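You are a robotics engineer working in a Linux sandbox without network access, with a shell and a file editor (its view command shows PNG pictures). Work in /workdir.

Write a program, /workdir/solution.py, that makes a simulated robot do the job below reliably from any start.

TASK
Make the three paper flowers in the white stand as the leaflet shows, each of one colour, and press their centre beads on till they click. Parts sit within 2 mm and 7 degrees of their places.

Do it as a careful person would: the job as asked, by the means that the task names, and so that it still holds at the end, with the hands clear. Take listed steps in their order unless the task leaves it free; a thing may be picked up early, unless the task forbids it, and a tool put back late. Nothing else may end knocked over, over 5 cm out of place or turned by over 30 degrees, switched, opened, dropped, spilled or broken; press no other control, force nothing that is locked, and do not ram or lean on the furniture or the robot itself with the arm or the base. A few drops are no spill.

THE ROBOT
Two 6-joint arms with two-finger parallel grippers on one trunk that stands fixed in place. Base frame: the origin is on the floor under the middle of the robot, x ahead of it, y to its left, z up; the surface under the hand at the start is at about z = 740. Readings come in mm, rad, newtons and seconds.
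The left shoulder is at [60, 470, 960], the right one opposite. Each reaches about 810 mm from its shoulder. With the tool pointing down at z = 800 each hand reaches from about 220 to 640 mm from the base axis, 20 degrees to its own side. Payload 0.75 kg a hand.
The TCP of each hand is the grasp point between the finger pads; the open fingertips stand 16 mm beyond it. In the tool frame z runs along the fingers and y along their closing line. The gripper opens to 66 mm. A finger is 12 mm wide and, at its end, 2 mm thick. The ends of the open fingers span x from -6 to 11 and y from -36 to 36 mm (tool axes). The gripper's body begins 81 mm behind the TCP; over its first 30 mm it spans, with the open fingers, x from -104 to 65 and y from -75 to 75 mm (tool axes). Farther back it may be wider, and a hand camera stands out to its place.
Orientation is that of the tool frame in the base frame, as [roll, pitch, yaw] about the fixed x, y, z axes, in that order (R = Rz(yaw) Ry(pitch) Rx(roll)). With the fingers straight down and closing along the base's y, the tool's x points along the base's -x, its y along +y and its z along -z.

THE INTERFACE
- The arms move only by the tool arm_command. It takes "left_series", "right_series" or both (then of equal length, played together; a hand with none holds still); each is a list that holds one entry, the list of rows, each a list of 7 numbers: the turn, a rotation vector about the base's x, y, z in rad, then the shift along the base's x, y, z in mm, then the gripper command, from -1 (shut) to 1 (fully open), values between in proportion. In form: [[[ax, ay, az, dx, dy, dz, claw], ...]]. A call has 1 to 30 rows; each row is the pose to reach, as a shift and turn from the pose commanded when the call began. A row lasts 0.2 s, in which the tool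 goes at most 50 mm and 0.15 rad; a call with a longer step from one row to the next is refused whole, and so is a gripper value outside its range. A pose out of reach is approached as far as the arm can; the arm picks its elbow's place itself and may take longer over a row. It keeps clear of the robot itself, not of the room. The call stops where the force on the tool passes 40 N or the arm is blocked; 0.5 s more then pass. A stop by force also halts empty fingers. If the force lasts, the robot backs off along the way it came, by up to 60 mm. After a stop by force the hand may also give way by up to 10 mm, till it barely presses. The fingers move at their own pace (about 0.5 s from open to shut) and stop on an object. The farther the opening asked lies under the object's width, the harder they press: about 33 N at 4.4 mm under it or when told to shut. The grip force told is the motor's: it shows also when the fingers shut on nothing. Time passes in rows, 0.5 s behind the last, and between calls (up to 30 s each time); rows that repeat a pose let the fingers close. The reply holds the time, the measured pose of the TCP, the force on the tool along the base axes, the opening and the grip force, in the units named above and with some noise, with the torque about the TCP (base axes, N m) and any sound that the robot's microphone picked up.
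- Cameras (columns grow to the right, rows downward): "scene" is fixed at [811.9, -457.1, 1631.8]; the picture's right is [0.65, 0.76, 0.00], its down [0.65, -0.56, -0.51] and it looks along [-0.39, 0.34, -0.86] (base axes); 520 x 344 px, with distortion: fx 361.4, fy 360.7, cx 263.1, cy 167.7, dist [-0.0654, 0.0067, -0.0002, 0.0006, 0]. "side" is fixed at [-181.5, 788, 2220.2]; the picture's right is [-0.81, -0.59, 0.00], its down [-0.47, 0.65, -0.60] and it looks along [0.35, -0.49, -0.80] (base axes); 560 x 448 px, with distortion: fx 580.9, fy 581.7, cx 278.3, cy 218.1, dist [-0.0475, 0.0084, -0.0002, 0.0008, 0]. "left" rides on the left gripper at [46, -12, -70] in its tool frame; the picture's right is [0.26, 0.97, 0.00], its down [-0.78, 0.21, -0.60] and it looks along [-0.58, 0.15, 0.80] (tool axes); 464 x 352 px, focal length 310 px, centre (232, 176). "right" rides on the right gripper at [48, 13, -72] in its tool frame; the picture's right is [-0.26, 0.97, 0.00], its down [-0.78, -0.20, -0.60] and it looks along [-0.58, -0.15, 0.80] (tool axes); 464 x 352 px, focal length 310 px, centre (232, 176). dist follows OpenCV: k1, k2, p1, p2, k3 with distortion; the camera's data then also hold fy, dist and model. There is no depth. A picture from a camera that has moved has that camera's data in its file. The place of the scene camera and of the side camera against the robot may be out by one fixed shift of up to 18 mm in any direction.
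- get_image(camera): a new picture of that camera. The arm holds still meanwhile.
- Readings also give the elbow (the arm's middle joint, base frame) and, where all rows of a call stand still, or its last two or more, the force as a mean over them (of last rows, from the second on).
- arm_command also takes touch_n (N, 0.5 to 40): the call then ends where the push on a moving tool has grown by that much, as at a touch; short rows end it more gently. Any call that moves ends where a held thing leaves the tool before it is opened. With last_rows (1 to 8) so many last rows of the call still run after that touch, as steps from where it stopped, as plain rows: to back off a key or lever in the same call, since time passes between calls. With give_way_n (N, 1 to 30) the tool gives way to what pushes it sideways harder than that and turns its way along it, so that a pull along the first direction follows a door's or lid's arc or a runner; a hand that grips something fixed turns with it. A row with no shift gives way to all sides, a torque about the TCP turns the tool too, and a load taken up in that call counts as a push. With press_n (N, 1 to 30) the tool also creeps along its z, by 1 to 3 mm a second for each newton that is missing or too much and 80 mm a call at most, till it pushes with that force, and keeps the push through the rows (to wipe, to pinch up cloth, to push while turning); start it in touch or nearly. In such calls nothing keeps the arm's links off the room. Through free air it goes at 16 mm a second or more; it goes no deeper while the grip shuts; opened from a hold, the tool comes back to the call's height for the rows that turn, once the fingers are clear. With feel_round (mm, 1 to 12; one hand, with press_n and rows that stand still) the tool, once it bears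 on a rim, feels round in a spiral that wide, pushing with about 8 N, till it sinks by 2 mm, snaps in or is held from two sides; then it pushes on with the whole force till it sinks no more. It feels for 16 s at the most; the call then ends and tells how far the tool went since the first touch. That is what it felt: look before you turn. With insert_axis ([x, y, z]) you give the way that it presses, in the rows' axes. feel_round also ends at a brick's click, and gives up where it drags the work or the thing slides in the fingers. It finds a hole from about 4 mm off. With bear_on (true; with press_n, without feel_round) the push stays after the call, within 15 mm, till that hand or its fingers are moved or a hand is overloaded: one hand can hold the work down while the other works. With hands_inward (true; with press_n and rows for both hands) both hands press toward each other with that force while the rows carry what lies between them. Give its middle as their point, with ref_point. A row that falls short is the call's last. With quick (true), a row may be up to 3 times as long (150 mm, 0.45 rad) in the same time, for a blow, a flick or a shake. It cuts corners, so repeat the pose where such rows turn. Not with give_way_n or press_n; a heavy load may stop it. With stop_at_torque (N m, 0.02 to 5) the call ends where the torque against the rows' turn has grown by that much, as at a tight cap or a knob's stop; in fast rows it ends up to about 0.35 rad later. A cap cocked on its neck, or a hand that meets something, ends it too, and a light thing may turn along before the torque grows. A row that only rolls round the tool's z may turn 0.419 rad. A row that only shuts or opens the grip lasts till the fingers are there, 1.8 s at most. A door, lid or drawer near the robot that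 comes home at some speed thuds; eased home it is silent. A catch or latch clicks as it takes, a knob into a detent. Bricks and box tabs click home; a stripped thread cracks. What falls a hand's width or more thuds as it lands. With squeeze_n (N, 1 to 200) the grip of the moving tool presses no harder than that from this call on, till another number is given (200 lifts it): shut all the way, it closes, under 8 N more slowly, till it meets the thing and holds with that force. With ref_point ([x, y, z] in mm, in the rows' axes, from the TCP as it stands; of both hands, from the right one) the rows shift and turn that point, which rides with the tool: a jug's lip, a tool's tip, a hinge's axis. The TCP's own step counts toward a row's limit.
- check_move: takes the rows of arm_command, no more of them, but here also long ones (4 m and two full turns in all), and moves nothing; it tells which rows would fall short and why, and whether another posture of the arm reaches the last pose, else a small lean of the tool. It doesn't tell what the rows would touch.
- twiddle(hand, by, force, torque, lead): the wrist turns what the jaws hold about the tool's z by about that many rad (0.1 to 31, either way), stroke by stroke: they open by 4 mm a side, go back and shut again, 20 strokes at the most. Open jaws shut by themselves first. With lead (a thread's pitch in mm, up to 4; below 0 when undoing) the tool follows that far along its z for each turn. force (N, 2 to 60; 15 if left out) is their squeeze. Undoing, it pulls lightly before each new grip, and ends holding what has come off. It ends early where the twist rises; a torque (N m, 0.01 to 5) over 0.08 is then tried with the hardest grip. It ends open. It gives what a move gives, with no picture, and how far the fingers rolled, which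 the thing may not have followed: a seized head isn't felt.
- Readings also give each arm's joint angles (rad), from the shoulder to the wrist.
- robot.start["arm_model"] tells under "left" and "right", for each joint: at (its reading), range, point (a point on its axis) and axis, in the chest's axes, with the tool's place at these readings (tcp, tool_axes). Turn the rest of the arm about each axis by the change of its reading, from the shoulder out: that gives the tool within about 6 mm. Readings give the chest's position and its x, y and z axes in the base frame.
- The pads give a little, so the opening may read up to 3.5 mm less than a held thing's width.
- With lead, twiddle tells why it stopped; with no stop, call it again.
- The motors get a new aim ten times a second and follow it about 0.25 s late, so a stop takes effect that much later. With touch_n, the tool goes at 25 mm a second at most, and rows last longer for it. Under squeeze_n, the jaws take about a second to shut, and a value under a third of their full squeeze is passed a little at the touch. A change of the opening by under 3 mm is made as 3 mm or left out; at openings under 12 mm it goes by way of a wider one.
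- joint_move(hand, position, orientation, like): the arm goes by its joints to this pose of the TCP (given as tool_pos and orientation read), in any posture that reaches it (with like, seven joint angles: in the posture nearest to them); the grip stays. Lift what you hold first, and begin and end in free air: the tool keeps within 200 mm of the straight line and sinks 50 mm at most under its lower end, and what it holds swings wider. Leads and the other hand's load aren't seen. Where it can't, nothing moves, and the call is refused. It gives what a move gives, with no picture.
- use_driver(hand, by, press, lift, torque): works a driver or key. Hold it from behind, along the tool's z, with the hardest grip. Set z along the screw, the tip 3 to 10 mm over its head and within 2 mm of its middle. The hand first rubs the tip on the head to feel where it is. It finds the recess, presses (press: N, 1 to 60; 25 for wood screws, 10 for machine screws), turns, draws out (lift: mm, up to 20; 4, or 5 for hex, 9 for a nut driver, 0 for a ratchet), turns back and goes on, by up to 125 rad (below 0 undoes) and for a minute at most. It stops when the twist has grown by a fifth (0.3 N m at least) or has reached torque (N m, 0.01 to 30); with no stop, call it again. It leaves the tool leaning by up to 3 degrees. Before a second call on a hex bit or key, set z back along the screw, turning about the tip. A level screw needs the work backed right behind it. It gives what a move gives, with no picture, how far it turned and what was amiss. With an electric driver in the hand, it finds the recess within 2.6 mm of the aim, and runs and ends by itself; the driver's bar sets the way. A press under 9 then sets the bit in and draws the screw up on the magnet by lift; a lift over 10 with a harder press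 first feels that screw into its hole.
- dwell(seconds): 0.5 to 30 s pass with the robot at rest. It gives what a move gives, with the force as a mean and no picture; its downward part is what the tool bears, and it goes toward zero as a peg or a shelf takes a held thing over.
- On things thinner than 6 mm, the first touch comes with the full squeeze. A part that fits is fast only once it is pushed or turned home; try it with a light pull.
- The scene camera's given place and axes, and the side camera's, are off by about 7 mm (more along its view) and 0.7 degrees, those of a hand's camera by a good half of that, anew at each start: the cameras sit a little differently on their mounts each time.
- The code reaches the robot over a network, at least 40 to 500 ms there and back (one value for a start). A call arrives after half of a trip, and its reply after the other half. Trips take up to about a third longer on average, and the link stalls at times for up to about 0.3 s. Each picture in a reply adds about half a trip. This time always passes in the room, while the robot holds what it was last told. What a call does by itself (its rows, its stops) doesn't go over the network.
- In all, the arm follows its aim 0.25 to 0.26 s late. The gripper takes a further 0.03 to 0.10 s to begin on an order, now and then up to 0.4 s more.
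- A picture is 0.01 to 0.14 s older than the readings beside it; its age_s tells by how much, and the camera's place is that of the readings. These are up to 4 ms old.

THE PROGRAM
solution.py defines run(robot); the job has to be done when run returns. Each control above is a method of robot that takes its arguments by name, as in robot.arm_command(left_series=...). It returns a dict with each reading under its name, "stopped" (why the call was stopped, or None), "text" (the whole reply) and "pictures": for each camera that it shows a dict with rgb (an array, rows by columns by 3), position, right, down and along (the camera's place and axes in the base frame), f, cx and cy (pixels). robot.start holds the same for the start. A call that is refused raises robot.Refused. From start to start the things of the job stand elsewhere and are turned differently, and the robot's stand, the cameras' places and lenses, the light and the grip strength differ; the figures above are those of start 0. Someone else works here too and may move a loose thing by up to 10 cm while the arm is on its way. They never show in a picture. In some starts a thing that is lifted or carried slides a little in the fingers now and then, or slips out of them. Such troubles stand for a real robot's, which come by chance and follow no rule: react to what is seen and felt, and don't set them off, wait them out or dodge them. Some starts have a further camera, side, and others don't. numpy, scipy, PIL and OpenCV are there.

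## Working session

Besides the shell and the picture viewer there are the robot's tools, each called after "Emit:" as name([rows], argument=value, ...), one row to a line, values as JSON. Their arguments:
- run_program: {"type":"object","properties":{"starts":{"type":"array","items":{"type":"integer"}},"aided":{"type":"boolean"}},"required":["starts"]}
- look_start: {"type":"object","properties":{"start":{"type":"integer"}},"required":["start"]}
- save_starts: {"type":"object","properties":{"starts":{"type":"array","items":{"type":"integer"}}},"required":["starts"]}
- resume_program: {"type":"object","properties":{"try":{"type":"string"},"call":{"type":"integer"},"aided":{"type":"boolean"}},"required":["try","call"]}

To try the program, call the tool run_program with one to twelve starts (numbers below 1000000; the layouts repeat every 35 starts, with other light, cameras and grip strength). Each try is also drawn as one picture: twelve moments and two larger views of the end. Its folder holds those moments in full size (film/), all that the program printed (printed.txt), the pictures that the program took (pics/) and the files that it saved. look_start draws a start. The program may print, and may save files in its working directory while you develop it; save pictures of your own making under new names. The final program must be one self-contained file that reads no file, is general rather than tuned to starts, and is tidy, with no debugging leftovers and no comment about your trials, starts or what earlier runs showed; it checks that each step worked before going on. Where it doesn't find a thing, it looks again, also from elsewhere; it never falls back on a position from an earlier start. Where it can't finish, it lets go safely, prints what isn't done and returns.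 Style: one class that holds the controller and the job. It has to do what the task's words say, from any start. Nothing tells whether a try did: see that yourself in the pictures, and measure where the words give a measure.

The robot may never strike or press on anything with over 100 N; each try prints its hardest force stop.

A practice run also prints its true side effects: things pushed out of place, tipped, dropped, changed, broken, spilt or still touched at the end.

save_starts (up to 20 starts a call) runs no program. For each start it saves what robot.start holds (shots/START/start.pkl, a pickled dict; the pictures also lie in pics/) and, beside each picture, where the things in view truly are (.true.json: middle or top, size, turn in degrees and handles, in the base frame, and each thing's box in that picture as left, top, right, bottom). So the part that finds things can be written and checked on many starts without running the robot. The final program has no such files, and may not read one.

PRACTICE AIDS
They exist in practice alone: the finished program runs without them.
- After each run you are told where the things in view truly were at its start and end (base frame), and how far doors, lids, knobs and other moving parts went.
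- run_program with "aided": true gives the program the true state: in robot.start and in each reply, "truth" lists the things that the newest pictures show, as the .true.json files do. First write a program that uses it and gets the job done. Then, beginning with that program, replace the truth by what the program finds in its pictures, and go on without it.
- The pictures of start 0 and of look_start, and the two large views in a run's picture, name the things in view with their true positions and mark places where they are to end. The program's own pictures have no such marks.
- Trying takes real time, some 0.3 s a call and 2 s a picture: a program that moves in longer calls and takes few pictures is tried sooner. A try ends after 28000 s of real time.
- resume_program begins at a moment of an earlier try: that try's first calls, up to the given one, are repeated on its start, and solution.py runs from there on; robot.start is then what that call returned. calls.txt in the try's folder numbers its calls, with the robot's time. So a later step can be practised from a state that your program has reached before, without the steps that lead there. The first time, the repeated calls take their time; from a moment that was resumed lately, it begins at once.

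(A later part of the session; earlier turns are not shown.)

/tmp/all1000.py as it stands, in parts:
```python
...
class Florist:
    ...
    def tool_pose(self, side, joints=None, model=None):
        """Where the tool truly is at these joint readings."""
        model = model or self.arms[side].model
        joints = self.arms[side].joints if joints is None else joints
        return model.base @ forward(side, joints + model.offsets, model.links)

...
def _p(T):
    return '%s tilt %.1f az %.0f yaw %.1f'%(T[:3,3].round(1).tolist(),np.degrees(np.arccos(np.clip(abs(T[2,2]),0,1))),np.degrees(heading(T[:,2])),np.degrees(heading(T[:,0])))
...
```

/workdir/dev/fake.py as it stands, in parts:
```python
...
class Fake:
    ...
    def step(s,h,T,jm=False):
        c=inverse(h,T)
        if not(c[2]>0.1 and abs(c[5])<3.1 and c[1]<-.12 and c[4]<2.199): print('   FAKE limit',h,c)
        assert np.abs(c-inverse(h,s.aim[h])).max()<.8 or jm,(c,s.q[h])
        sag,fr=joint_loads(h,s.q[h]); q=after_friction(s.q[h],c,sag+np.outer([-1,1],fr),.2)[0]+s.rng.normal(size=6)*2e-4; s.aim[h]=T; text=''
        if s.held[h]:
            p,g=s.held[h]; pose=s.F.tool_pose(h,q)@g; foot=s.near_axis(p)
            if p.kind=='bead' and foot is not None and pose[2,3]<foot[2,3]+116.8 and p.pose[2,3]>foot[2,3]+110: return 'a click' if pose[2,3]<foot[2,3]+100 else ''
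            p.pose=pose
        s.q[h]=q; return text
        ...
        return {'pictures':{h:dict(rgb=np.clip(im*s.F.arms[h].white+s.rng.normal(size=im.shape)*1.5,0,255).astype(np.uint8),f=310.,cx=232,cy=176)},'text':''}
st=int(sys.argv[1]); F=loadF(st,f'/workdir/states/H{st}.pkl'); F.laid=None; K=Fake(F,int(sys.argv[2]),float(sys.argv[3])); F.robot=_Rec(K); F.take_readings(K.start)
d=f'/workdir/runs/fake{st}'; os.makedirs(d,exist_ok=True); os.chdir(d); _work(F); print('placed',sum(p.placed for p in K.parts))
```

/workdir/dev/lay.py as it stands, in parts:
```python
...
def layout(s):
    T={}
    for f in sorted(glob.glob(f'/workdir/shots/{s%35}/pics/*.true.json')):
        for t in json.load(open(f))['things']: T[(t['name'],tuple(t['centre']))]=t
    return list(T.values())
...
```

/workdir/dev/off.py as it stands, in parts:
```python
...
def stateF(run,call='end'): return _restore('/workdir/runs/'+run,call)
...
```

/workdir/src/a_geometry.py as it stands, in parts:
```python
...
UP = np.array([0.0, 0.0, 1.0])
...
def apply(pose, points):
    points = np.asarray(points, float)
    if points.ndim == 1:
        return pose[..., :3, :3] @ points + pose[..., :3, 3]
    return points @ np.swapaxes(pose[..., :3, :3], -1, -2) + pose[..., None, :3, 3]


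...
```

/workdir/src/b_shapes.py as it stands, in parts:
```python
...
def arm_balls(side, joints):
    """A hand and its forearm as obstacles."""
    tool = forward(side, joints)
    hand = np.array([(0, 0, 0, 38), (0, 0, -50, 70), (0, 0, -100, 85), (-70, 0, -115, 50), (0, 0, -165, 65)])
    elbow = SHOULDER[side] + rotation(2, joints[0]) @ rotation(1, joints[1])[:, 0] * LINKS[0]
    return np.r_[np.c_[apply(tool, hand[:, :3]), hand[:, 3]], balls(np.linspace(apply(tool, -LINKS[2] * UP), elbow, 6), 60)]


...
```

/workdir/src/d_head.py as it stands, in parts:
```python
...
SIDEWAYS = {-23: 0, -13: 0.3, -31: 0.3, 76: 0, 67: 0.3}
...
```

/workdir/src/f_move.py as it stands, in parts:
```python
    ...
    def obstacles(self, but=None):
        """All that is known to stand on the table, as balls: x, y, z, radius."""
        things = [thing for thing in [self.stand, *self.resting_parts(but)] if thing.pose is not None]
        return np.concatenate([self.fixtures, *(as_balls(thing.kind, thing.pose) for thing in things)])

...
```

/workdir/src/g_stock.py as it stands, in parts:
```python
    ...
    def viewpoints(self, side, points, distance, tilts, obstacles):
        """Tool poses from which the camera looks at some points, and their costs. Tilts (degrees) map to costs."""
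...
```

```bash
cd /workdir; cat src/c2_find.py
```

```text
# ---------------------------------------------------------------- finding things

# The table is mapped on a level grid, with x along the rows and y along the columns.
CELL = 2.0
GRID = np.stack(np.meshgrid(np.arange(200, 841, CELL), np.arange(-560, 561, CELL), indexing="ij"), -1)


def from_above(shots, picture_of, height):
    """What each picture shows at the grid's points at one height; NaN where it doesn't show them."""
    views = []
    for shot in shots:
        to_world = np.array([[0, CELL, GRID[0, 0, 0]], [CELL, 0, GRID[0, 0, 1]], [0, 0, height], [0, 0, 1]])
        lens = np.array([[shot.focal, 0, shot.centre[0]], [0, shot.focal, shot.centre[1]], [0, 0, 1]])
        picture = np.where(shot.clear, picture_of(shot), np.nan).astype(np.float32)
        views.append(cv2.warpPerspective(picture, lens @ invert(shot.pose)[:3] @ to_world, GRID.shape[1::-1],
                                         flags=cv2.WARP_INVERSE_MAP | cv2.INTER_LINEAR, borderValue=np.nan))
    return np.array(views)


def mean_view(shots, picture_of, height):
    """The mean of the views from above; it fades to zero where few pictures see."""
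    views = from_above(shots, picture_of, height)
    return (np.nansum(views, 0) / (np.isfinite(views).sum(0) + 0.25)).astype(np.float32)


def votes(shots, colour, height):
    return mean_view(shots, lambda shot: colour_mask(shot, colour), height)


def edge_view(shots, height):
    """The slopes, along x and y, of how much the table looks like white board."""
    def whiteness(shot):
        logs = np.log(blur(shot.image, 1.0) + 0.03)
        return logs[..., 0] - 0.5 * logs[..., 1]

    views = from_above(shots, whiteness, height)
    slopes = [np.clip(np.gradient(views, axis=axis), -0.05, 0.05) / 0.05 for axis in (1, 2)]
    return [(np.nansum(slope, 0) / (np.isfinite(slope).sum(0) + 0.5)).astype(np.float32) for slope in slopes]


def best_match(maps, pattern, reach, angles, allowed=True):
    """The level pose at which a pattern, a function of its own coordinates and its angle, fits the maps best."""
    steps = np.arange(-(reach // CELL), reach // CELL + 1) * CELL
    offsets = np.stack(np.meshgrid(steps, steps, indexing="ij"), -1)

    def attempt(angle):
        kernels = pattern(*np.moveaxis(offsets @ rotation(2, angle)[:2, :2], -1, 0), angle)
        score = sum(cv2.filter2D(values, -1, np.float32(kernel), borderType=cv2.BORDER_CONSTANT)
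                    for values, kernel in zip(maps, kernels))
        cell = np.unravel_index(np.argmax(np.where(allowed, score, -np.inf)), score.shape)
        return score[cell], angle, cell

    coarse = max(map(attempt, angles))[1]
    score, angle, cell = max(map(attempt, coarse + (angles[1] - angles[0]) * np.linspace(-0.6, 0.6, 7)))
    return score, frame([*GRID[cell], 0], rotation(2, angle))


def outline_pattern(half_u, half_v):
    """The inward slopes along the edges of a bright rectangle."""
    def pattern(u, v, angle):
        along_u = -np.sign(u) * np.exp(-((np.abs(u) - half_u) / 3) ** 2) * (np.abs(v) < half_v)
        along_v = -np.sign(v) * np.exp(-((np.abs(v) - half_v) / 3) ** 2) * (np.abs(u) < half_u)
        total = np.abs(along_u).sum() + np.abs(along_v).sum()
        return np.tensordot(rotation(2, angle)[:2, :2], [along_u, along_v], 1) / total
    return pattern


def card_pattern(u, v, _):
    beyond = np.maximum(np.abs(u) - 98, np.abs(v) - 27)
    inside, border = beyond < 0, (beyond > 0) & (beyond < 6)
    return [inside / inside.sum() - 0.5 * border / border.sum()]


def find_boards(shots):
    slopes, angles = edge_view(shots, BOARD_Z), np.radians(np.arange(-15, 16, 1.5))
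    found = [best_match(slopes, outline_pattern(*BOARD_HALF), 190, angles, GRID[..., 1] * MIRROR[side] > 100)
             for side in SIDES]
    return [pose for _, pose in found]


def find_easel(shots):
    """The middle of the leaflet's lower edge, with x pointing into it."""
    def pattern(u, v, angle):
        edge = np.exp(-(u / 4) ** 2) * (np.abs(v) < 205)
        return np.multiply.outer([np.cos(angle), np.sin(angle)], edge / edge.sum())

    allowed = (GRID[..., 0] > 600) & (np.abs(GRID[..., 1]) < 200)
    return best_match(edge_view(shots, TABLE_Z + 3), pattern, 210, np.radians(np.arange(-30, 31, 1.5)), allowed)[1]


def easel_body(easel):
    """The corners of the space that the leaflet and its prop take up."""
    return apply(easel, np.r_[box_corners((-3, 190), (-215, 215), [TABLE_Z]), box_corners((125, 145), (-215, 215), [1005])])


def find_card(shots, height, allowed=True):
    """The pose of the card's upper face if it lies level at that height, else None."""
    score, pose = best_match([votes(shots, "green", height)], card_pattern, 112, np.radians(np.arange(0, 180, 4)), allowed)
    return shifted(pose, height * UP) if score > 0.45 else None


def dots(shot, size):
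    """How much darker each pixel is than its surroundings, for spots up to a size in pixels."""
    grey = blur(shot.image.mean(2), 0.7)
    around = cv2.morphologyEx(grey, cv2.MORPH_CLOSE, cv2.getStructuringElement(cv2.MORPH_ELLIPSE, (size | 1,) * 2))
    return 1 - grey / (around + 1e-3)


def find_bare_stand(shots, allowed=True):
    """The stand by its three holes and its outline."""
    def holes(shot):
        return dots(shot, int(16 * shot.focal / (shot.pose[2, 3] - STAND_Z)))

    def pattern(u, v, angle):
        spots = sum(np.exp(-((u - k * PITCH) ** 2 + v ** 2) / 3 ** 2) for k in (-1, 0, 1))
        plain = (np.abs(u) < 95) & (np.abs(v) < 22)
        return [spots / spots.sum() - 3 * plain / plain.sum(), *outline_pattern(*STAND_HALF)(u, v, angle)]

    maps = [mean_view(shots, holes, STAND_Z - 3), *edge_view(shots, STAND_Z)]
    score, pose = best_match(maps, pattern, 116, np.radians(np.arange(0, 180, 3)), allowed)
    return shifted(pose, STAND_Z * UP) if score > 0.35 else None


def find_dressed_stand(shots, allowed):
    """The stand by the card in it, of which the flowers may hide much."""
    def covered(shot):
        return np.any([colour_mask(shot, colour) for colour in COLOURS], 0)

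    bare = [Record(**{**vars(shot), "clear": shot.clear & ~grow(covered(shot), 2), "masks": {}}) for shot in shots]
    return find_card(bare, STAND_Z, allowed)


def peaks(values, least, apart, most):
    """The places of a map's highest peaks."""
    values, places = values.copy(), []
    while values.max() > least and len(places) < most:
        places.append(GRID[np.unravel_index(np.argmax(values), values.shape)])
        values[length(GRID - places[-1]) < apart] = 0
    return places


def best_views(shots, shape, pose, count=3):
    """The pictures that show the most of a shape, largest."""
    worth = [shown(shot, shape, pose) ** 4 * scale_at(shot, pose[:3, 3]) for shot in shots]
    return [shots[k] for k in np.argsort(worth)[::-1][:count] if shown(shots[k], shape, pose) > 0.5]


def resting(shape, place, axes, floor):
    """The pose of a shape with its middle over a place and its lowest point on the floor."""
    pose = frame([*place[:2], 0] - axes @ shape.centre, axes)
    return shifted(pose, (floor - lowest(shape, pose)) * UP)


def lowest(shape, pose):
    return apply(pose, shape.points)[:, 2].min()


def lying_guesses(kind):
    """Rounds of orientations that a loose part may have, the likeliest first."""
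    quarters = np.arange(4) * np.pi / 2
    if kind == "bead":
        return [[np.eye(3), *(rotation(2, quarters + 0.4) @ rotation(1, np.pi / 2))]]
    if kind == "stem":
        return [rotation(2, np.arange(16) * np.pi / 8) @ rotation(1, np.pi / 2)]
    spins = rotation(2, np.arange(3) * SIXTH / 3)
    return [spins, [rotation(2, a) @ rotation(1, 0.6) @ spin for a in quarters for spin in spins[:2]]]


def fit_loose(kinds, colour, place, floor, shots):
    """The best fit, as (miss, kind, pose), of a part that lies near a place, any way round."""
    shape = SHAPES[kinds[0]]
    views = best_views(shots, shape, resting(shape, place, lying_guesses(kinds[0])[0][0], floor))
    trust = (8.0, 8.0, 0.6, 1e-3 if kinds[0] in ROUND else 1.0)
    best = 9.0, None, None
    for doubt, guesses in zip((0.0, 0.01), lying_guesses(kinds[0])):
        if not views or best[0] < 0.08 or 0.7 < best[0] < 9:
            break
        tries = [(*fit(SHAPES[kind], [colour], resting(SHAPES[kind], place, axes, floor), views[:2], trust, (2.5,)), kind)
                 for kind in kinds for axes in guesses]
        for pose, _, kind in sorted(tries, key=lambda attempt: attempt[1])[:3 if kinds[0] in ROUND else 2]:
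            pose, miss = fit(SHAPES[kind], [colour], pose, views, trust, (1.2, 0))
            if miss + doubt < best[0] and -12 < lowest(SHAPES[kind], pose) - floor < 17:
                best = miss + doubt, kind, pose
    return best


def find_loose(shots, colour, kinds, floor, allowed):
    """Parts of one colour, one for each of the kinds, that lie at about a floor's height, as (kind, pose)."""
    found, kinds = [], list(kinds)
    seen = votes(shots, colour, floor + 7) * allowed
    for _ in range(len(kinds) + 3):
        likely = blur(seen, 2) - blur(seen, 9) if "bead" in kinds else blur(seen, 7 / CELL)
        if not kinds or likely.max() < 0.1:
            break
        place = GRID[np.unravel_index(np.argmax(likely), likely.shape)]
        miss, kind, pose = fit_loose(sorted(set(kinds)), colour, place, floor, shots)
        print('loose', colour, place, kind, round(float(miss), 3))  # DEBUG
        seen[length(GRID - place) < 12] = 0
        if miss < (0.3 if kind in ROUND else 0.2):
            found.append((kind, pose))
            kinds.remove(kind)
            for *spot, _, radius in as_balls(kind, pose):
                seen[length(GRID - spot) < radius + 8] = 0
    return found


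def plainness(shots):
    """For each point of the grid, how far the table round it is bare and flat."""
    def smoothness(shot):
        slopes = np.array(np.gradient(np.log(blur(shot.image, 1.0) + 0.03), axis=(0, 1)))
        return 1 - np.minimum(np.sqrt((slopes ** 2).sum((0, 3))) / 0.08, 1)

    plain = np.pad(mean_view(shots, smoothness, (TABLE_Z + BOARD_Z) / 2) > 0.6, 1)
    return CELL * cv2.distanceTransform(plain.astype(np.uint8), cv2.DIST_L2, 5)[1:-1, 1:-1]


def on_grid(values, points):
    """A map's values under some points."""
    return sample(values, (points[..., 1::-1] - GRID[0, 0, ::-1]) / CELL)


def block_under(foot):
    return foot[:3, 3] * [1, 1, 0] + box_corners((-12, 12), (-12, 12), (BOARD_Z, BOARD_Z + BLOCK))


def find_standing_stems(shots):
    """Stems that stand in their blocks."""
    shaft = np.mean([votes(shots, "green", BOARD_Z + height) for height in (35, 50, 65, 80, 92)], 0)
    block = blur(votes(shots, "wood", BOARD_Z + BLOCK - 4), 3)
    seen = (blur(shaft, 0.7) - blur(shaft, 4)) * (block > 0.15)
    return [frame([*place, BOARD_Z]) for place in peaks(seen, 0.28, 25, 3)]


def logs_at(shot, points):
    """The logarithms of the colours that a picture shows at an array of points."""
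    if "logs" not in vars(shot):
        shot.logs = np.log(blur(shot.image, 0.5) + 0.03)
    pixels = project(shot, points).astype(np.float32)
    return cv2.remap(shot.logs, pixels[..., 0], pixels[..., 1], cv2.INTER_LINEAR, borderMode=cv2.BORDER_REPLICATE)


def in_clear(shot, points):
    return sample(shot.clear, project(shot, points))


def woodenness(logs):
    """How much logarithms of colours look like the pins' pale wood, from 0 to 1."""
    red, blue = logs[..., 0] - logs[..., 1], logs[..., 2] - logs[..., 1]
    strength, stray = 0.45 * red - 0.89 * blue, 0.89 * red + 0.45 * blue
    return np.exp(-(stray / 0.15) ** 4) * np.clip(np.minimum(strength - 0.05, (0.66 - strength) * 0.6) / 0.09, 0, 1)


def greenness(logs):
    """How much logarithms of colours look like the card, a stem or a collar, from 0 to 1."""
    red, blue = logs[..., 0] - logs[..., 1], logs[..., 2] - logs[..., 1]
    strength, stray = -0.62 * red - 0.78 * blue, 0.78 * red - 0.62 * blue
    return np.exp(-(stray / (0.08 + 0.4 * np.abs(strength))) ** 4) * np.clip((strength - 0.1) / 0.25, 0, 1)


def search(score, guess, reach, step, axes=np.eye(3)):
    """The place with the best score within a reach, along each of three axes, of a guess; and that score."""
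    for spans, stride in ((np.array(reach), step), (np.minimum(reach, 1.2 * step), step / 5)):
        steps = np.meshgrid(*(np.arange(-count, count + 1) * stride for count in np.round(spans / stride)))
        places = guess + np.stack(steps, -1).reshape(-1, 3) @ axes.T
        scores = np.concatenate([score(part[:, None]) for part in np.array_split(places, len(places) // 9000 + 1)])
        guess = places[np.argmax(scores)]
    return guess, scores.max()


def find_hole(shot, guess, reach):
    """The middle of a countersunk hole of the bare stand within reach of a guess, at the guess's height, or None."""
    def rim(places, radius, sunk):
        inner, outer = (places + ring(radius + step, -sunk, count=32) for step in (-0.35, 0.35))
        return (np.tanh((logs_at(shot, outer) - logs_at(shot, inner)).mean(-1) / 0.15) * in_clear(shot, outer)).mean(1)

    place, score = search(lambda places: rim(places, 4.1, 0.9) + 0.7 * rim(places, 5.15, 0), guess, (reach, reach, 0), 0.4)
    print('hole score', score.round(2))  # DEBUG
    return place if score > 0.5 else None


def find_card_hole(shot, guess, reach):
    """The middle of a hole of the stand under the card, within reach of a guess and at its height, or None."""
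    way = guess - shot.pose[:3, 3]
    walled = np.clip(ring(RECESS, 0, count=32) @ way / -way[2] - 0.2, 0, 1)

    def rim(places):
        rims = [places + ring(radius, height, count=32) for height in (RECESS, 0) for radius in (5.2, 6.1)]
        within, card, floor, wall = (logs_at(shot, points) for points in rims)
        upper = np.tanh(length(card - within) / 0.7) + np.maximum(greenness(card) - greenness(within), 0)
        lower = np.tanh((floor - wall).mean(-1) / 0.7)
        return ((upper * greenness(card) + walled * lower) * in_clear(shot, rims[1])).mean(1)

    place, score = search(rim, guess, (reach, reach, 0), 0.4)
    print('card hole score', score.round(2))  # DEBUG
    if score < 0.5:
        return None
    bore = find_hole(shot, place, 0.4)
    return place if bore is None else bore


def find_pin(shot, guess, reach):
    """The middle of a pin's top within reach of a guess, at the guess's height, or None."""
    far = ring(1, 0, count=32) @ unit((guess - shot.pose[:3, 3]) * [1, 1, 0])

    def wooden_end(places):
        tops = [logs_at(shot, places + ring(radius, 0, count=12)) for radius in (0.8, 1.7)]
        glare = np.clip(tops[0].min(-1) / 0.1 + 0.5, 0, 1)
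        inside = np.maximum(woodenness(tops[0]), glare).mean(1) * woodenness(tops[1]).mean(1)
        rim = places + ring(3.6, -1, count=32)
        beyond = np.maximum(woodenness(logs_at(shot, rim)), ~in_clear(shot, rim))
        return np.sqrt(inside) - 0.7 * beyond[:, far > 0.75].mean(1) - 0.5 * beyond[:, far > -0.3].mean(1)

    def edge(places):
        inner, outer = (logs_at(shot, places + ring(radius, -0.8, count=32)) for radius in (2.1, 2.9))
        return np.tanh(length(outer - inner) / 0.35) @ np.clip(1.5 + 3 * far, 0.1, 1)

    place, score = search(wooden_end, guess, (reach, reach, 0), 0.4)
    print('pin score', score.round(2))  # DEBUG
    return search(edge, place, (0.75, 0.75, 0), 0.25)[0] if score > 0.55 else None


def find_pin_under(shot, pose, hub, guess):
    """The likeliest place of a pin's top, near a guess and at its height, by what the hole of a part over it shows."""
    eye, steps = shot.pose[:3, 3], np.arange(-2.4, 2.5, 0.3)
    grid, seen_from = box_corners(steps, steps, [0]), apply(invert(pose), eye)
    upper = grid + (seen_from - grid) * hub / seen_from[2]
    spots = apply(pose, grid[np.maximum(length(grid), length(upper[:, :2])) < 2.45])
    if len(spots) < 40:
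        return guess
    logs = logs_at(shot, spots[None])[0]
    tints = logs[:, ::2] - logs[:, 1:2]
    evidence = woodenness(logs) - np.clip((length(tints - [0.15, -0.27]) - 0.2) / 0.12, 0, 1)
    slants = (spots - eye)[:, :2] / (eye - spots)[:, 2:]
    shifts = box_corners(*[np.arange(-5, 5.1, 0.2)] * 2, [0])
    offsets = (guess + shifts)[:, None, :2] - spots[:, :2] - slants * (spots[:, 2:] - guess[2] + 0.7)
    depths = np.clip((offsets * slants).sum(-1) / (length(slants) ** 2 + 1e-6), 0, 10)
    top, side = (np.clip(5.5 - 2 * length(gaps), 0, 1) for gaps in (offsets, offsets - depths[..., None] * slants))
    likelihood = 0.1 * (0.4 * top + 0.6 * side) @ evidence - length(shifts) ** 2 / 4
    weights = np.exp(likelihood - likelihood.max())
    print('through', len(spots), evidence.mean().round(2), (weights @ shifts / weights.sum()).round(1))  # DEBUG
    return guess + weights @ shifts / weights.sum() if (evidence > 0.5).mean() > 0.06 else guess


def find_spin(shot, kind, guess):
    """The pose of an upright cup or collar, near a guess, by the six slits round its hub; and how plain they are."""
    shape, angles = SHAPES[kind], np.radians(np.arange(360))
    radii = np.linspace(7.8, 6.5 + 0.42 * (shape.radius - 6.5), 5)[:, None]
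    disc = np.dstack([radii * np.cos(angles), radii * np.sin(angles), np.interp(radii, *shape.profile) + 0 * angles])
    width = np.round(np.degrees(1.7 / radii[:, 0])).astype(int)
    best = 0.0, guess
    for shift in box_corners(*[np.linspace(-1.8, 1.8, 7)] * 2, [0]):
        points = apply(shifted(guess, shift), disc)
        logs, odd = logs_at(shot, points), 0.0
        for row, apart, clear in zip(logs, width, in_clear(shot, points)):
            before, after = (row - np.roll(row, sign * apart, 0) for sign in (1, -1))
            odd = odd + np.tanh(np.sqrt(np.maximum((before * after).sum(1), 0)) / 0.5) * clear / len(radii)
        comb = np.sort(odd.reshape(6, 60), 0)[1:].mean(0)
        crest = np.maximum(comb - 0.6 * comb.max(), 0)
        if comb.max() - np.median(comb) > best[0]:
            spin = np.angle(-crest @ np.exp(6j * angles[:60])) / 6
            best = comb.max() - np.median(comb), shifted(guess, shift) @ frame(axes=rotation(2, spin))
    return best[::-1]


def fit_edges(shot, outline, strength, moved, doubts, reaches, start=0.0):
    """Moves an outline onto the strongest edges near it, round by round, each with its reach in pixels.

    outline(pose) gives points and their outward ways; strength(inner, outer) rates the edge between points;
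    moved(x) gives the pose for some offsets, which are expected to stay within their doubts.
    Returns the pose, how well each point found its edge (0 to 1), and the offsets.
    """
    x = np.zeros(len(doubts)) + start
    for reach in reaches:
        points, outward = outline(moved(x))
        slopes = project(shot, points + 0.5 * outward) - project(shot, points - 0.5 * outward)
        pixel = (outward / length(slopes)[:, None])[:, None]
        steps = np.arange(-reach, reach + 0.01, 0.1)
        lines = points[:, None] + steps[:, None] * pixel
        strengths = strength(lines - 1.3 * pixel, lines + 1.3 * pixel)
        best = np.argmax(strengths * (1 - 0.3 * (steps / reach) ** 2), 1)
        crests = np.maximum(strengths - 0.7 * strengths[np.arange(len(best)), best][:, None], 0) * (np.abs(steps - steps[best, None]) < 2)
        edges = project(shot, points) + unit(slopes) * ((crests @ steps) / (crests.sum(1) + 1e-9))[:, None]
        weights = np.clip(strengths.max(1) / 0.25 - 0.3, 0, 1)

        def gaps(x):
            return ((project(shot, outline(moved(x))[0]) - edges) * unit(slopes)).sum(1)

        def misfits(x):
            return np.r_[gaps(x) * weights / max(0.4, reach / 6), x / doubts]

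        x = least_squares(misfits, x, loss="cauchy", x_scale=doubts, ftol=1e-3).x
    return moved(x), weights * np.exp(-(gaps(x) / 0.9) ** 2), x


def find_rim(shot, guess):
    """The stand's pose, from above and near a guess, by the outer edge of its white rim; or None."""
    points = np.r_[box_corners(np.linspace(-96, 96, 33), (-34, 34), [0]), box_corners((-105, 105), np.linspace(-26, 26, 12), [0])]
    outward = np.sign(points) * (np.abs(points) > (100, 30, 0))

    def strength(inner, outer):
        way = unit(outer - inner)
        rim = np.minimum(logs_at(shot, inner).mean(-1), logs_at(shot, inner - 2.5 * way).mean(-1) + 0.1)
        return 1.5 * (rim - logs_at(shot, outer).mean(-1)) * in_clear(shot, outer + way) * in_clear(shot, inner - 3 * way)

    pose, found, _ = fit_edges(shot, lambda pose: (apply(pose, points), outward @ pose[:3, :3].T), strength,
                               lambda x: shifted(guess, x[:3]) @ frame(axes=rotation(2, x[3])), (9, 9, 4, 0.1), (16, 8, 3, 2))
    sides = found[:66].reshape(-1, 2).sum(0)
    print('rim', sides.round(1), found[66:].sum().round(1))  # DEBUG
    return pose if sides.min() > 5 and found[66:].sum() > 3 else None


# Bands of a stem's outline as seen from above it: heights, radius, and angles from its right side toward the eye.
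STEM_OUTLINE = np.concatenate([box_corners(*band) for band in (
    (np.linspace(3, 62, 16), [3.5], (0, np.pi)), ([0.4], [3.45], np.linspace(0.12, 0.88, 9) * np.pi),
    ([SHOULDER_Z], [6.92], np.linspace(-0.25, 1.25, 32) * np.pi), (np.linspace(105, 124, 10), [2.48], (0, np.pi)),
    ([STEM - 0.7], [2.48], np.linspace(1.15, 1.85, 10) * np.pi))])


def find_held_stem(shot, guess):
    """The pose of a stem that stands in the fingers, near a guess, or None. Its foot may be behind a finger."""
    heights, radii, angles = STEM_OUTLINE.T[..., None]
    along = guess[:3, 2]
    side = unit(np.cross(shot.tool[:3, 1], along))
    axes = np.stack([side, np.cross(along, side), along], 1)
    pinch = guess[:3, 3] + along * ((apply(shot.tool, FINGERTIPS - 8 * UP) - guess[:3, 3]) @ along)

    def moved(x):
        swing = turn(axes[:, :2] @ x[3:])
        return frame(pinch + axes @ x[:3] + swing @ (guess[:3, 3] - pinch), swing @ guess[:3, :3])

    def outline(pose):
        right = unit(np.cross(pose[:3, 2], shot.pose[:3, 3] - pose[:3, 3]))
        outward = np.cos(angles) * right + np.sin(angles) * np.cross(right, pose[:3, 2])
        return pose[:3, 3] + heights * pose[:3, 2] + radii * outward, outward

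    def strength(inner, outer):
        within, beyond = logs_at(shot, inner), logs_at(shot, outer)
        shaded = np.clip((beyond - within).min(-1) / 0.4, 0, 1) * (heights > 25) * (heights < SHOULDER_Z)
        own = np.where(radii < 3, woodenness(within), np.maximum(greenness(within), shaded))
        shows = np.where(heights < SHOULDER_Z, in_clear(shot, outer), sample(np.ones_like(shot.clear), project(shot, outer)))
        return length(beyond - within) * own * shows

    def shoulder(places):
        inner, outer = (logs_at(shot, places + ring(radius, 0, count=24) @ axes.T) for radius in (6.1, 7.9))
        return (np.tanh(length(outer - inner) / 0.7) * greenness(inner)).mean(1)

    top = search(shoulder, apply(guess, (SHOULDER_Z + 6) * UP), (11, 2, 13), 1.0, axes)[0]
    doubts, tries = np.array([1.5, 1.0, 3.0, 0.03, 0.025]), []
    for pivot in (0.0, 0.07, -0.07, 0.16, -0.16, 0.28, -0.28):
        shift = (top - apply(moved(np.array([0, 0, 0, 0, pivot])), SHOULDER_Z * UP)) @ axes
        pose, found, x = fit_edges(shot, outline, strength, moved, doubts, (9, 5, 2.5, 2), np.r_[shift, 0, pivot])
        tries.append((found.sum() - np.log1p((x / doubts) ** 2).sum(), pose, found))
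    _, pose, found = max(tries, key=lambda attempt: attempt[0])
    print('stem found', *(part.sum().round(1) for part in np.split(found, [32, 41, 73, 93])))  # DEBUG
    on_shoulder = heights[:, 0] == SHOULDER_Z
    return pose if found[on_shoulder].sum() > 14 and found[~on_shoulder].sum() > 9 else None


def find_swing(shot, guess, way):
    """By how much a stem's foot lies along a level way from a guessed pose, in a picture from the side; or None."""
    heights = np.linspace(3, 70, 32)[:, None]
    axis, across = apply(guess, heights * UP), unit(np.cross(guess[:3, 2], shot.pose[:3, 3] - guess[:3, 3]))

    def shaft(shifts):
        middles = axis + (shifts[..., :1] + (shifts[..., 1:2] - shifts[..., :1]) * heights / SHOULDER_Z) * way
        edges = []
        for outward in (across, -across):
            inner, outer = (logs_at(shot, middles + radius * outward) for radius in (2.6, 4.4))
            green = np.maximum(greenness(inner), greenness(logs_at(shot, middles)))
            edges.append((np.tanh(length(outer - inner) / 0.5) * green).mean(1))
        return np.sqrt(edges[0] * edges[1]) - 0.01 * shifts[:, 0, 1] ** 2

    shifts, score = search(shaft, np.zeros(3), (10, 3, 0), 0.4)
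    print('shaft', shifts[:2].round(1), score.round(2))  # DEBUG
    return shifts[0] if score > 0.2 else None


def stalk_view(shot, pose, *clutter):
    """A picture made fit for matching a stem's green part: its shoulder counts even before the fingers, its pin doesn't."""
    everything = Record(**{**vars(shot), "clear": np.ones_like(shot.clear), "masks": {}})
    shoulder = ~without(everything, apply(pose, ring(10, SHOULDER_Z))).clear
    everything.clear = without(shot, *clutter).clear | (shoulder & ~grow(shot.clear, 5))
    return without(everything, apply(pose, rings((3.3, SHOULDER_Z), (3.5, STEM + 1))))
```

```bash
cd /workdir; cat dev/off.py dev/lay.py dev/z7.py; ls states; ls runs | tail -50
```

```text
import sys,glob,pickle,time,json,os
os.environ['OMP_NUM_THREADS']='1'; os.environ['OPENBLAS_NUM_THREADS']='1'
_f='/tmp/all%d.py'%os.getuid(); _s=''.join(open(f).read() for f in sorted(glob.glob('/workdir/src/[a-y]*.py'))+['/workdir/dev/rec.py']); open(_f,'w').write(_s); exec(compile(_s,_f,'exec'))
sys.path.insert(0,'/workdir/dev'); from mont import mont; from plot import plot; from lay import layout
np.set_printoptions(precision=2,suppress=True,linewidth=220); cv2.setNumThreads(1)
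def bgr(shot,g=0.8): return (np.clip(shot.image*0.85,0,1)**g*255).astype(np.uint8)[...,::-1].copy()
def outline(im,shot,shape,pose,col=(0,0,255),s=1):
    a=render(shot,shape,pose,(0,0,464,352),0.5); a=cv2.resize(a,None,fx=s,fy=s,interpolation=cv2.INTER_LINEAR)
    c,_=cv2.findContours((a>.5).astype(np.uint8),cv2.RETR_LIST,cv2.CHAIN_APPROX_NONE); cv2.drawContours(im,c,-1,col,1)
def loadF(st,path=None):
    F=Florist.__new__(Florist); F.__dict__=pickle.load(open(path or f'/tmp/F{st}.pkl','rb')); return F
def stateF(run,call='end'): return _restore('/workdir/runs/'+run,call)
class _Shots:
    def __init__(s,S): s.S=S
    def __len__(s): return len(s.S)
    def __getitem__(s,i):
        x=Record(**vars(s.S[i])); x.masks={}
        if x.image.ndim<3: x.image=(cv2.imdecode(x.image,1)/x.white).astype(np.float32); x.clear=np.unpackbits(x.clear).reshape(352,464)>0
        else: x.image=x.image.astype(np.float32)
        return x
def shots_of(run): return _Shots(pickle.load(open(f'/workdir/runs/{run}/shots.pkl','rb')))
def log_of(run): return pickle.load(open(f'/workdir/runs/{run}/log.pkl','rb'))
def rectify(s,T,xr,yr,k=8,gamma=0.8):
    xs=np.arange(*xr,1/k); ys=np.arange(*yr,1/k); P=np.dstack([*np.meshgrid(xs,ys),np.zeros((len(ys),len(xs)))])
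    px=project(s,apply(T,P)).astype(np.float32); return cv2.remap(bgr(s,gamma),px[...,0],px[...,1],cv2.INTER_CUBIC)
def newF(st):
    """the state after the survey of one of the recorded starts, in the present form"""
    G=loadF(st,f'/workdir/states/G{st}.pkl'); F=Florist(Record(start=pickle.load(open(f'/workdir/shots/{st}/start.pkl','rb'))))
    F.overview=G.overview
    for h,a in F.arms.items():
        for k in ('mount','white','aim','grip','synced','parked','errors','model','joints','opening'): setattr(a,k,getattr(G.arms[h],k))
        a.shot=[s for s in F.overview if s.side==h][-1]
    F.reply=G.reply; F.rounds=1; F.find_furniture(); F.stand.pose=G.stand.pose; F.stand.sure=True
    if F.stand.pose[1,0]<0: F.stand.pose=F.stand.pose@frame(axes=rotation(2,np.pi))
    F.spot_parts(F.parts,F.overview); F.robot=None
    return F
import json,glob,numpy as np
def layout(s):
    T={}
    for f in sorted(glob.glob(f'/workdir/shots/{s%35}/pics/*.true.json')):
        for t in json.load(open(f))['things']: T[(t['name'],tuple(t['centre']))]=t
    return list(T.values())
if __name__=='__main__':
  for s in range(35):
    L=layout(s); st=[t for t in L if 'stand' in t['name']]; cd=[t for t in L if 'card' in t['name']]
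    if not st: print(s,'no stand'); continue
    c=np.array(st[0]['centre'][:2]); y=st[0]['yaw']; u=np.array([np.cos(np.radians(y)),np.sin(np.radians(y))])
    o=f"{s:2d} ({c[0]:.0f},{c[1]:4.0f}) y{y:4.0f}"
    for sh in([60,470],[60,-470]):
        o+='  | '+' '.join('%3.0f'%np.linalg.norm(c+k*66*u-sh) for k in(-1,0,1))+' w%3.0f'%min(np.linalg.norm(c+k*115*u-sh) for k in(-1,1))
    far=[(t['name'].split()[0],round(min(np.linalg.norm(np.array(t['centre'][:2])-sh) for sh in([60,470],[60,-470])))) for t in L]
    print(o,cd and (cd[0]['centre'][:2],cd[0]['yaw']),[f for f in far if f[1]>660],[(t['name'].split()[0],t['tilt']) for t in L if t['tilt']>8])
exec(open('/workdir/dev/off.py').read())
out=[];lab=[]
for a in sys.argv[1].split():
    st,i=a.rsplit(':',1); s=shots_of(st if '_' in st else '025_start'+st)[int(i)]
    im=bgr(s)
    if len(sys.argv)>4 and s.held: outline(im,s,SHAPES[s.held[0]],s.tool@s.held[2])
    out.append(im); lab.append(a[-9:])
mont(out,"view/a.png",int(sys.argv[2]),float(sys.argv[3]),lab)
G0.pkl
G1.pkl
G13.pkl
G14.pkl
G18.pkl
G26.pkl
G3.pkl
G33.pkl
G5.pkl
G8.pkl
H0.pkl
H1.pkl
H13.pkl
H14.pkl
H18.pkl
H26.pkl
H3.pkl
H33.pkl
H5.pkl
H8.pkl
pins.pkl
014_start0
014_start8
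015_start0
015_start1
015_start13
015_start14
015_start18
015_start26
015_start3
015_start33
015_start5
015_start8
016_start0
017_start0
018_start0
019_start0
020_start0
021_start0
022_start0
023_start0
024_start0
024_start1
024_start26
024_start8
025_start0
025_start1
025_start14
025_start26
025_start3
025_start33
025_start5
025_start8
026_start0
026_start10
026_start11
026_start12
026_start2
026_start26
026_start3
026_start4
026_start5
026_start6
026_start7
026_start9
027_start0
fake0
fake13
fake18
fake26
fake8
```

```bash
cd /workdir; sed -i "s/return 'a click' if pose\[2,3\]<foot\[2,3\]+100 else ''/return 'heard: snap' if pose[2,3]<foot[2,3]+100 else ''/; s/F.laid=None; K=Fake/F.laid=None; [setattr(f,'clicked',False) for f in F.flowers]; K=Fake/" dev/fake.py; (timeout 560 python3 dev/fake.py 0 1 0 > /tmp/f0.txt 2>&1 &) ; timeout 560 python3 dev/fake.py 8 1 0 > /tmp/f8.txt 2>&1; cat /tmp/f0.txt /tmp/f8.txt; tail -30 runs/fake0/trace.txt
```

```text
Trouble: the small cup isn't on the pin.
Trouble: the small cup isn't on the pin.
Trouble: the small cup isn't on the pin.
The three flowers are made.
calls 739 pics 186 clock 1179.0000000000603 real s 107 cpu 105
placed 16
sight [-0.5 -0.6  0. ]
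Trouble: the other hand has no view of the hole.
== call 173 t 263 collar pink
put down [457.9, -102.5, 748.0] tilt 0.0 az 0 yaw 93.6 [454.0, -100.5, 832.9] tilt 54.7 az -27 yaw -25.1 50.3
   pic 42 call 175 right peek
stem found 15.9 5.0 26.3 17.0 9.8
load stem (array([ 0.,  0., -0.]), array([ 0., -0.,  0.])) 6
card hole score 1.78
hole score 0.8
sight [-0.5 -0.6  0. ]
Trouble: the other hand has no view of the hole.
== call 178 t 270 collar pink
put down [457.9, -102.5, 748.0] tilt 0.0 az 0 yaw 93.6 [454.0, -100.5, 832.9] tilt 54.7 az -27 yaw -25.1 50.3
   pic 43 call 180 right peek
stem found 15.9 5.0 26.2 17.1 9.8
load stem (array([-0., -0.,  0.]), array([-0.,  0.,  0.])) 6
card hole score 1.79
hole score 0.81
sight [ 0. -1.  0.]
Trouble: the other hand has no view of the hole.
== call 183 t 277 collar pink
put down [457.9, -102.5, 748.0] tilt 0.0 az 0 yaw 93.6 [454.0, -100.5, 832.9] tilt 54.7 az -27 yaw -25.1 50.3
   pic 44 call 185 right peek
stem found 15.9 5.0 26.3 17.1 9.8
load stem (array([ 0.,  0., -0.]), array([0., 0., 0.])) 6
card hole score 1.75
hole score 0.78
sight [-0.6 -0.2  0. ]
Trouble: the other hand has no view of the hole.
== call 188 t 285 collar pink
```

```bash
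cd /workdir; sleep 20; cat /tmp/f0.txt; grep -n -E "^==|Trouble|watcher|FAKE" runs/fake0/trace.txt | head -40; grep -n -E "Trouble|watcher|FAKE (touch|limit)" runs/fake8/trace.txt | head -40
```

```text
Trouble: the other hand has no view of the hole.
Trouble: the other hand has no view of the hole.
Trouble: the other hand has no view of the hole.
calls 211 pics 50 clock 317.7999999999965 real s 127 cpu 125
Not done: the stem of the purple flower.
placed 1
1:== call 0 t 0 card None
8:== call 7 t 11 card None
22:   FAKE card [-0.1, 0.3, 4.4] tilt 0.4 az -82 yaw -180.0
23:== call 18 t 29 card None
27:== call 20 t 31 stem pink
36:== call 28 t 46 stem pink
44:watcher [463.1, 167.2, 906.9] tilt 31.0 az -105 yaw 75.0 0.2 [ -23. -220.   -0.]
71:   FAKE on stem [-0.7, 0.2, 21.3] tilt 0.6 az -75 yaw 0.4
72:== call 46 t 71 stem pink
79:== call 50 t 79 stem purple
89:== call 58 t 94 stem purple
96:Trouble: the other hand has no view of the hole.
97:== call 63 t 102 stem purple
104:Trouble: the other hand has no view of the hole.
105:== call 68 t 110 stem purple
112:Trouble: the other hand has no view of the hole.
113:== call 73 t 117 stem purple
121:Trouble: the other hand has no view of the hole.
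122:== call 78 t 124 stem purple
130:Trouble: the other hand has no view of the hole.
131:== call 83 t 131 stem purple
139:Trouble: the other hand has no view of the hole.
140:== call 88 t 139 stem purple
148:Trouble: the other hand has no view of the hole.
149:== call 93 t 146 stem purple
157:Trouble: the other hand has no view of the hole.
158:== call 98 t 153 stem purple
166:Trouble: the other hand has no view of the hole.
167:== call 103 t 161 stem yellow
175:Trouble: the other hand has no view of the hole.
176:== call 108 t 168 stem yellow
184:Trouble: the other hand has no view of the hole.
185:== call 113 t 175 stem yellow
193:Trouble: the other hand has no view of the hole.
194:== call 118 t 182 stem yellow
202:Trouble: the other hand has no view of the hole.
203:== call 123 t 190 stem yellow
211:Trouble: the other hand has no view of the hole.
212:== call 128 t 197 stem yellow
220:Trouble: the other hand has no view of the hole.
44:watcher [504.8, 169.8, 917.0] tilt 31.0 az -90 yaw 90.0 -0.2 [  31. -212.   -0.]
94:watcher [529.4, 39.0, 903.2] tilt 76.0 az -105 yaw -105.0 3.0 [ -83. -188.   -0.]
144:watcher [479.8, 105.0, 917.0] tilt 31.0 az -90 yaw 90.0 1.6 [  31. -212.   -0.]
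278:Trouble: the collar isn't on the pin.
299:Trouble: the collar isn't on the pin.
320:Trouble: the collar isn't on the pin.
584:Trouble: the small cup isn't on the pin.
602:Trouble: the small cup isn't on the pin.
620:Trouble: the small cup isn't on the pin.
777:   FAKE touch -3.4 at [526.63  51.7  871.8    2.  ] [515.8, 40.8, 881.7] tilt 30.4 az -6 yaw -5.7
778:   FAKE touch -3.5 at [526.63  51.7  871.8    2.  ] [515.8, 40.8, 881.6] tilt 30.4 az -6 yaw -5.8
```

```bash
cd /workdir; cat > dev/q1.py <<'E'
exec(open('/workdir/dev/off.py').read())
F=stateF('fake0',63); side='right'; w='left'; arm=F.arms[side]
hole=apply(F.stand.pose,[-70,0,-3]); print(hole,_p(F.tool_pose(side)),_p(F.stand.pose))
busy=arm_balls(side,arm.joints); print(busy)
for dist in (200,260,320):
  for name,obs in (('none',F.obstacles()),('busy',np.r_[F.obstacles(),busy]),('both',np.r_[F.obstacles(),busy,busy+[0,0,60,0]])):
    P,c=F.viewpoints(w,hole+np.outer([0,25,50],UP),dist,SIDEWAYS,obs); print(dist,name,len(P),[_p(p)[-35:] for p in P[np.argsort(c)][:3]])
E
python3 dev/q1.py
```

```text
[ 457.87 -102.53  784.  ] [453.8, -102.4, 916.9] tilt 54.8 az -28 yaw -23.3 [453.5, -32.7, 787.0] tilt 0.0 az 0 yaw 93.6
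[[ 454.01 -107.24  907.18   38.  ]
 [ 420.5   -88.84  939.4    70.  ]
 [ 386.99  -70.44  971.62   85.  ]
 [ 338.29  -41.6   927.79   50.  ]
 [ 343.42  -46.52 1013.52   65.  ]
 [ 320.13  -33.73 1035.91   60.  ]
 [ 292.04  -80.85 1060.21   60.  ]
 [ 263.94 -127.97 1084.5    60.  ]
 [ 235.84 -175.09 1108.8    60.  ]
 [ 207.75 -222.21 1133.09   60.  ]
 [ 179.65 -269.33 1157.39   60.  ]]
200 none 17 [', 885.8] tilt 23.0 az -60 yaw 120.0', ', 885.8] tilt 23.0 az -75 yaw 105.0', ', 885.8] tilt 23.0 az -45 yaw 135.0']
200 busy 0 []
200 both 0 []
260 none 23 [', 924.1] tilt 23.0 az -75 yaw 105.0', ', 924.1] tilt 23.0 az -60 yaw 120.0', '7, 924.1] tilt 23.0 az -90 yaw 90.0']
260 busy 0 []
260 both 0 []
320 none 28 [', 962.3] tilt 23.0 az -75 yaw 105.0', '3, 962.3] tilt 23.0 az -90 yaw 90.0', ', 962.3] tilt 23.0 az -60 yaw 120.0']
320 busy 8 ['3, 962.3] tilt 23.0 az -90 yaw 90.0', '1, 938.5] tilt 31.0 az -90 yaw 90.0', ', 962.3] tilt 23.0 az -105 yaw 75.0']
320 both 6 [', 938.5] tilt 31.0 az -105 yaw 75.0', '1, 938.5] tilt 31.0 az -90 yaw 90.0', ', 962.3] tilt 23.0 az -105 yaw 75.0']
```

```bash
cd /workdir; python3 - <<'E'
import sys; sys.path.insert(0,'dev')
from lay import layout
for t in layout(0): print({k:v for k,v in t.items() if k not in('box',)})
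print([len(layout(s)) for s in range(35)])
E
python3 dev/lay.py; ls dev
```

```text
{'name': 'white flower stand', 'centre': [457.0, -30.0, 763.0], 'size': [210.0, 68.0, 47.0], 'yaw': -87.0, 'tilt': 0, 'foot_top_z': [740.0, 787.0]}
{'name': 'moss card', 'centre': [382.0, -300.0, 757.0], 'size': [196.0, 54.0, 3.0], 'yaw': -90.0, 'tilt': 0, 'foot_top_z': [756.0, 759.0]}
{'name': 'flower stem', 'centre': [585.0, -385.0, 811.0], 'size': [14.0, 14.0, 126.0], 'yaw': -90.0, 'tilt': 0, 'foot_top_z': [748.0, 874.0]}
{'name': 'leaf collar', 'centre': [693.0, -280.0, 744.0], 'size': [54.0, 47.0, 8.0], 'yaw': -164.0, 'tilt': 0, 'foot_top_z': [740.0, 748.0]}
{'name': 'large petal cup', 'centre': [471.0, 254.0, 754.0], 'size': [56.0, 52.0, 13.0], 'yaw': 89.0, 'tilt': 0, 'foot_top_z': [748.0, 761.0]}
{'name': 'middle petal cup', 'centre': [413.0, 342.0, 754.0], 'size': [43.0, 40.0, 13.0], 'yaw': -77.0, 'tilt': 0, 'foot_top_z': [748.0, 761.0]}
{'name': 'small petal cup', 'centre': [631.0, 329.0, 754.0], 'size': [31.0, 29.0, 12.0], 'yaw': 91.0, 'tilt': 0, 'foot_top_z': [748.0, 760.0]}
{'name': 'flower stem', 'centre': [515.0, -385.0, 811.0], 'size': [14.0, 14.0, 126.0], 'yaw': -90.0, 'tilt': 0, 'foot_top_z': [748.0, 874.0]}
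{'name': 'leaf collar', 'centre': [515.0, -300.0, 752.0], 'size': [54.0, 47.0, 8.0], 'yaw': -90.0, 'tilt': 0, 'foot_top_z': [748.0, 756.0]}
{'name': 'large petal cup', 'centre': [610.0, 73.0, 746.0], 'size': [56.0, 52.0, 13.0], 'yaw': 174.0, 'tilt': 0, 'foot_top_z': [740.0, 753.0]}
{'name': 'middle petal cup', 'centre': [458.0, 143.0, 754.0], 'size': [43.0, 40.0, 13.0], 'yaw': -44.0, 'tilt': 0, 'foot_top_z': [748.0, 761.0]}
{'name': 'small petal cup', 'centre': [408.0, 260.0, 754.0], 'size': [31.0, 29.0, 12.0], 'yaw': -49.0, 'tilt': 0, 'foot_top_z': [748.0, 760.0]}
{'name': 'flower stem', 'centre': [445.0, -385.0, 811.0], 'size': [14.0, 14.0, 126.0], 'yaw': -90.0, 'tilt': 0, 'foot_top_z': [748.0, 874.0]}
{'name': 'leaf collar', 'centre': [502.0, -227.0, 752.0], 'size': [54.0, 47.0, 8.0], 'yaw': 176.0, 'tilt': 0, 'foot_top_z': [748.0, 756.0]}
{'name': 'large petal cup', 'centre': [377.0, 130.0, 751.0], 'size': [56.0, 52.0, 13.0], 'yaw': 54.0, 'tilt': 27, 'foot_top_z': [729.0, 774.0]}
{'name': 'middle petal cup', 'centre': [584.0, 249.0, 754.0], 'size': [43.0, 40.0, 13.0], 'yaw': -55.0, 'tilt': 0, 'foot_top_z': [748.0, 761.0]}
[16, 16, 16, 16, 16, 16, 16, 16, 16, 16, 16, 16, 16, 16, 16, 16, 16, 16, 16, 16, 16, 16, 16, 16, 16, 16, 16, 16, 16, 16, 16, 16, 16, 16, 16]
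 0 (457, -30) y -87  | 586 638 693 w549  | 641 593 548 w518 ([382.0, -300.0], -90.0) [('leaf', 661), ('large', 678)] [('large', 27)]
 1 (431,  81) y -89  | 491 538 588 w460  | 719 664 611 w574 ([332.0, -200.0], -90.0) [('small', 674)] [('large', 31)]
 2 (378, -76) y 171  | 676 632 592 w566  | 542 506 477 w460 ([332.0, -350.0], -90.0) [('small', 663)] []
 3 (483,   3) y 164  | 687 630 575 w536  | 666 635 609 w594 ([352.0, -304.0], -90.0) [('small', 671)] []
 4 (470,  41) y 156  | 655 593 533 w489  | 675 655 642 w636 ([382.0, -250.0], -90.0) [('large', 688)] []
 5 (483, -32) y  -5  | 611 656 705 w581  | 570 609 652 w544 ([332.0, -300.0], -90.0) [('large', 700)] [('leaf', 29)]
 6 (433,  22) y -88  | 532 583 636 w497  | 670 617 568 w533 ([332.0, -250.0], -90.0) [] []
 7 (415, -24) y-158  | 627 608 596 w592  | 628 570 514 w473 ([382.0, -300.0], -90.0) [('leaf', 703)] [('large', 20)]
 8 (497, -19) y  70  | 689 656 627 w610  | 568 628 689 w525 ([382.0, -300.0], -90.0) [('large', 698)] [('leaf', 26), ('small', 50)]
 9 (428, -23) y 175  | 661 615 573 w545  | 619 579 544 w523 ([382.0, -300.0], -90.0) [('leaf', 714), ('large', 689)] [('middle', 25)]
10 (481,  64) y  66  | 611 585 566 w556  | 616 680 744 w569 ([332.0, -200.0], -90.0) [] [('large', 19)]
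11 (412,   3) y-172  | 620 585 556 w539  | 638 590 545 w515 ([339.0, -253.0], -89.0) [] [('leaf', 29)]
12 (436, -79) y  43  | 678 665 659 w658  | 477 542 608 w428 ([332.0, -350.0], -90.0) [('small', 661)] []
13 (480, -75) y -90  | 637 688 741 w601  | 624 577 534 w505 ([371.0, -353.0], -90.0) [('large', 665), ('middle', 698)] []
14 (466,  80) y -24  | 501 563 625 w456  | 673 684 701 w668 ([332.0, -200.0], -90.0) [('leaf', 683)] []
15 (492, -54) y-157  | 701 679 663 w656  | 662 600 539 w494 ([382.0, -300.0], -90.0) [] [('small', 20), ('large', 10)]
16 (414,  78) y  81  | 572 528 489 w465  | 593 652 713 w549 ([382.0, -200.0], -90.0) [('leaf', 691)] []
17 (470,  76) y  52  | 579 569 566 w569  | 617 683 749 w568 ([332.0, -200.0], -90.0) [] [('large', 33)]
18 (496,  79) y  47  | 588 586 591 w595  | 635 701 767 w587 ([382.0, -200.0], -90.0) [('leaf', 677)] []
19 (365, -50) y 169  | 648 603 561 w534  | 550 519 495 w482 ([332.0, -350.0], -90.0) [] []
20 (455, -89) y -90  | 632 684 739 w594  | 597 549 505 w476 ([317.0, -356.0], -89.0) [] []
21 (399,  41) y -91  | 497 547 599 w464  | 670 613 559 w520 ([332.0, -250.0], -90.0) [] [('leaf', 10), ('middle', 30)]
22 (500, -12) y-148  | 668 653 644 w642  | 699 635 571 w524 ([332.0, -300.0], -90.0) [('large', 670)] [('middle', 32)]
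23 (480,  40) y   5  | 562 601 645 w536  | 616 661 708 w586 ([332.0, -250.0], -90.0) [] []
24 (497,   7) y-155  | 660 637 619 w610  | 708 647 586 w542 ([332.0, -300.0], -90.0) [('small', 672)] []
25 (325, -61) y  -6  | 561 593 631 w540  | 461 487 521 w447 ([282.0, -300.0], -90.0) [] []
26 (422, 105) y-177  | 560 514 473 w446  | 720 679 644 w620 ([374.0, -203.0], -89.0) [] [('large', 30)]
27 (464, -55) y-146  | 670 662 662 w665  | 644 579 515 w467 ([367.0, -309.0], -88.0) [] [('middle', 33), ('large', 19)]
28 (449,  63) y-148  | 580 563 553 w551  | 722 660 599 w555 ([382.0, -250.0], -90.0) [('leaf', 680), ('small', 669)] []
29 (462, -20) y -98  | 591 634 680 w562  | 659 603 550 w512 ([382.0, -300.0], -90.0) [] [('large', 27)]
30 (436,   5) y-152  | 614 598 589 w587  | 667 606 546 w503 ([332.0, -300.0], -90.0) [('leaf', 719), ('large', 690)] []
31 (411,  -2) y-160  | 610 588 573 w566  | 641 585 531 w493 ([382.0, -300.0], -90.0) [] [('small', 10), ('middle', 31)]
32 (475, -38) y   7  | 623 656 693 w603  | 549 599 652 w515 ([332.0, -350.0], -90.0) [('small', 698)] [('leaf', 33)]
33 (470, 105) y -39  | 483 549 615 w434  | 713 706 705 w709 ([332.0, -200.0], -90.0) [] []
34 (479, 101) y  10  | 520 558 602 w495  | 662 708 757 w630 ([332.0, -200.0], -90.0) [('leaf', 678)] []
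base.py
base2.py
cal1.pkl
cal1.py
cal2.py
cal3.py
e1.py
e10.py
e11.py
e12.py
e13.py
e14.py
e15.py
e2.py
e3.py
e4.py
e5.py
e6.py
e7.py
e8.py
e9.py
ed.py
fake.py
full.py
gl.py
kin.py
lay.py
lg.py
mk.sh
mont.py
off.py
p1.py
p2.py
p3.py
p4.py
p5.py
p6.py
plot.py
q1.py
rec.py
rect.py
shape.py
show.py
sum.py
t1.py
t10.py
t11.py
t12.py
t13.py
t14.py
t15.py
t16.py
t17.py
t18.py
t19.py
t2.py
t20.py
t21.py
t22.py
t23.py
t24.py
t25.py
t26.py
t27.py
t3.py
t30.py
t31.py
t32.py
t33.py
t4.py
t5.py
t6.py
t7.py
t8.py
t9.py
up.py
views.py
vis0.py
y1.py
y2.py
y3.py
y4.py
y5.py
y6.py
y7.py
z1.py
z2.py
z3.py
z4.py
z5.py
z6.py
z7.py
z8.py
z9.py
```

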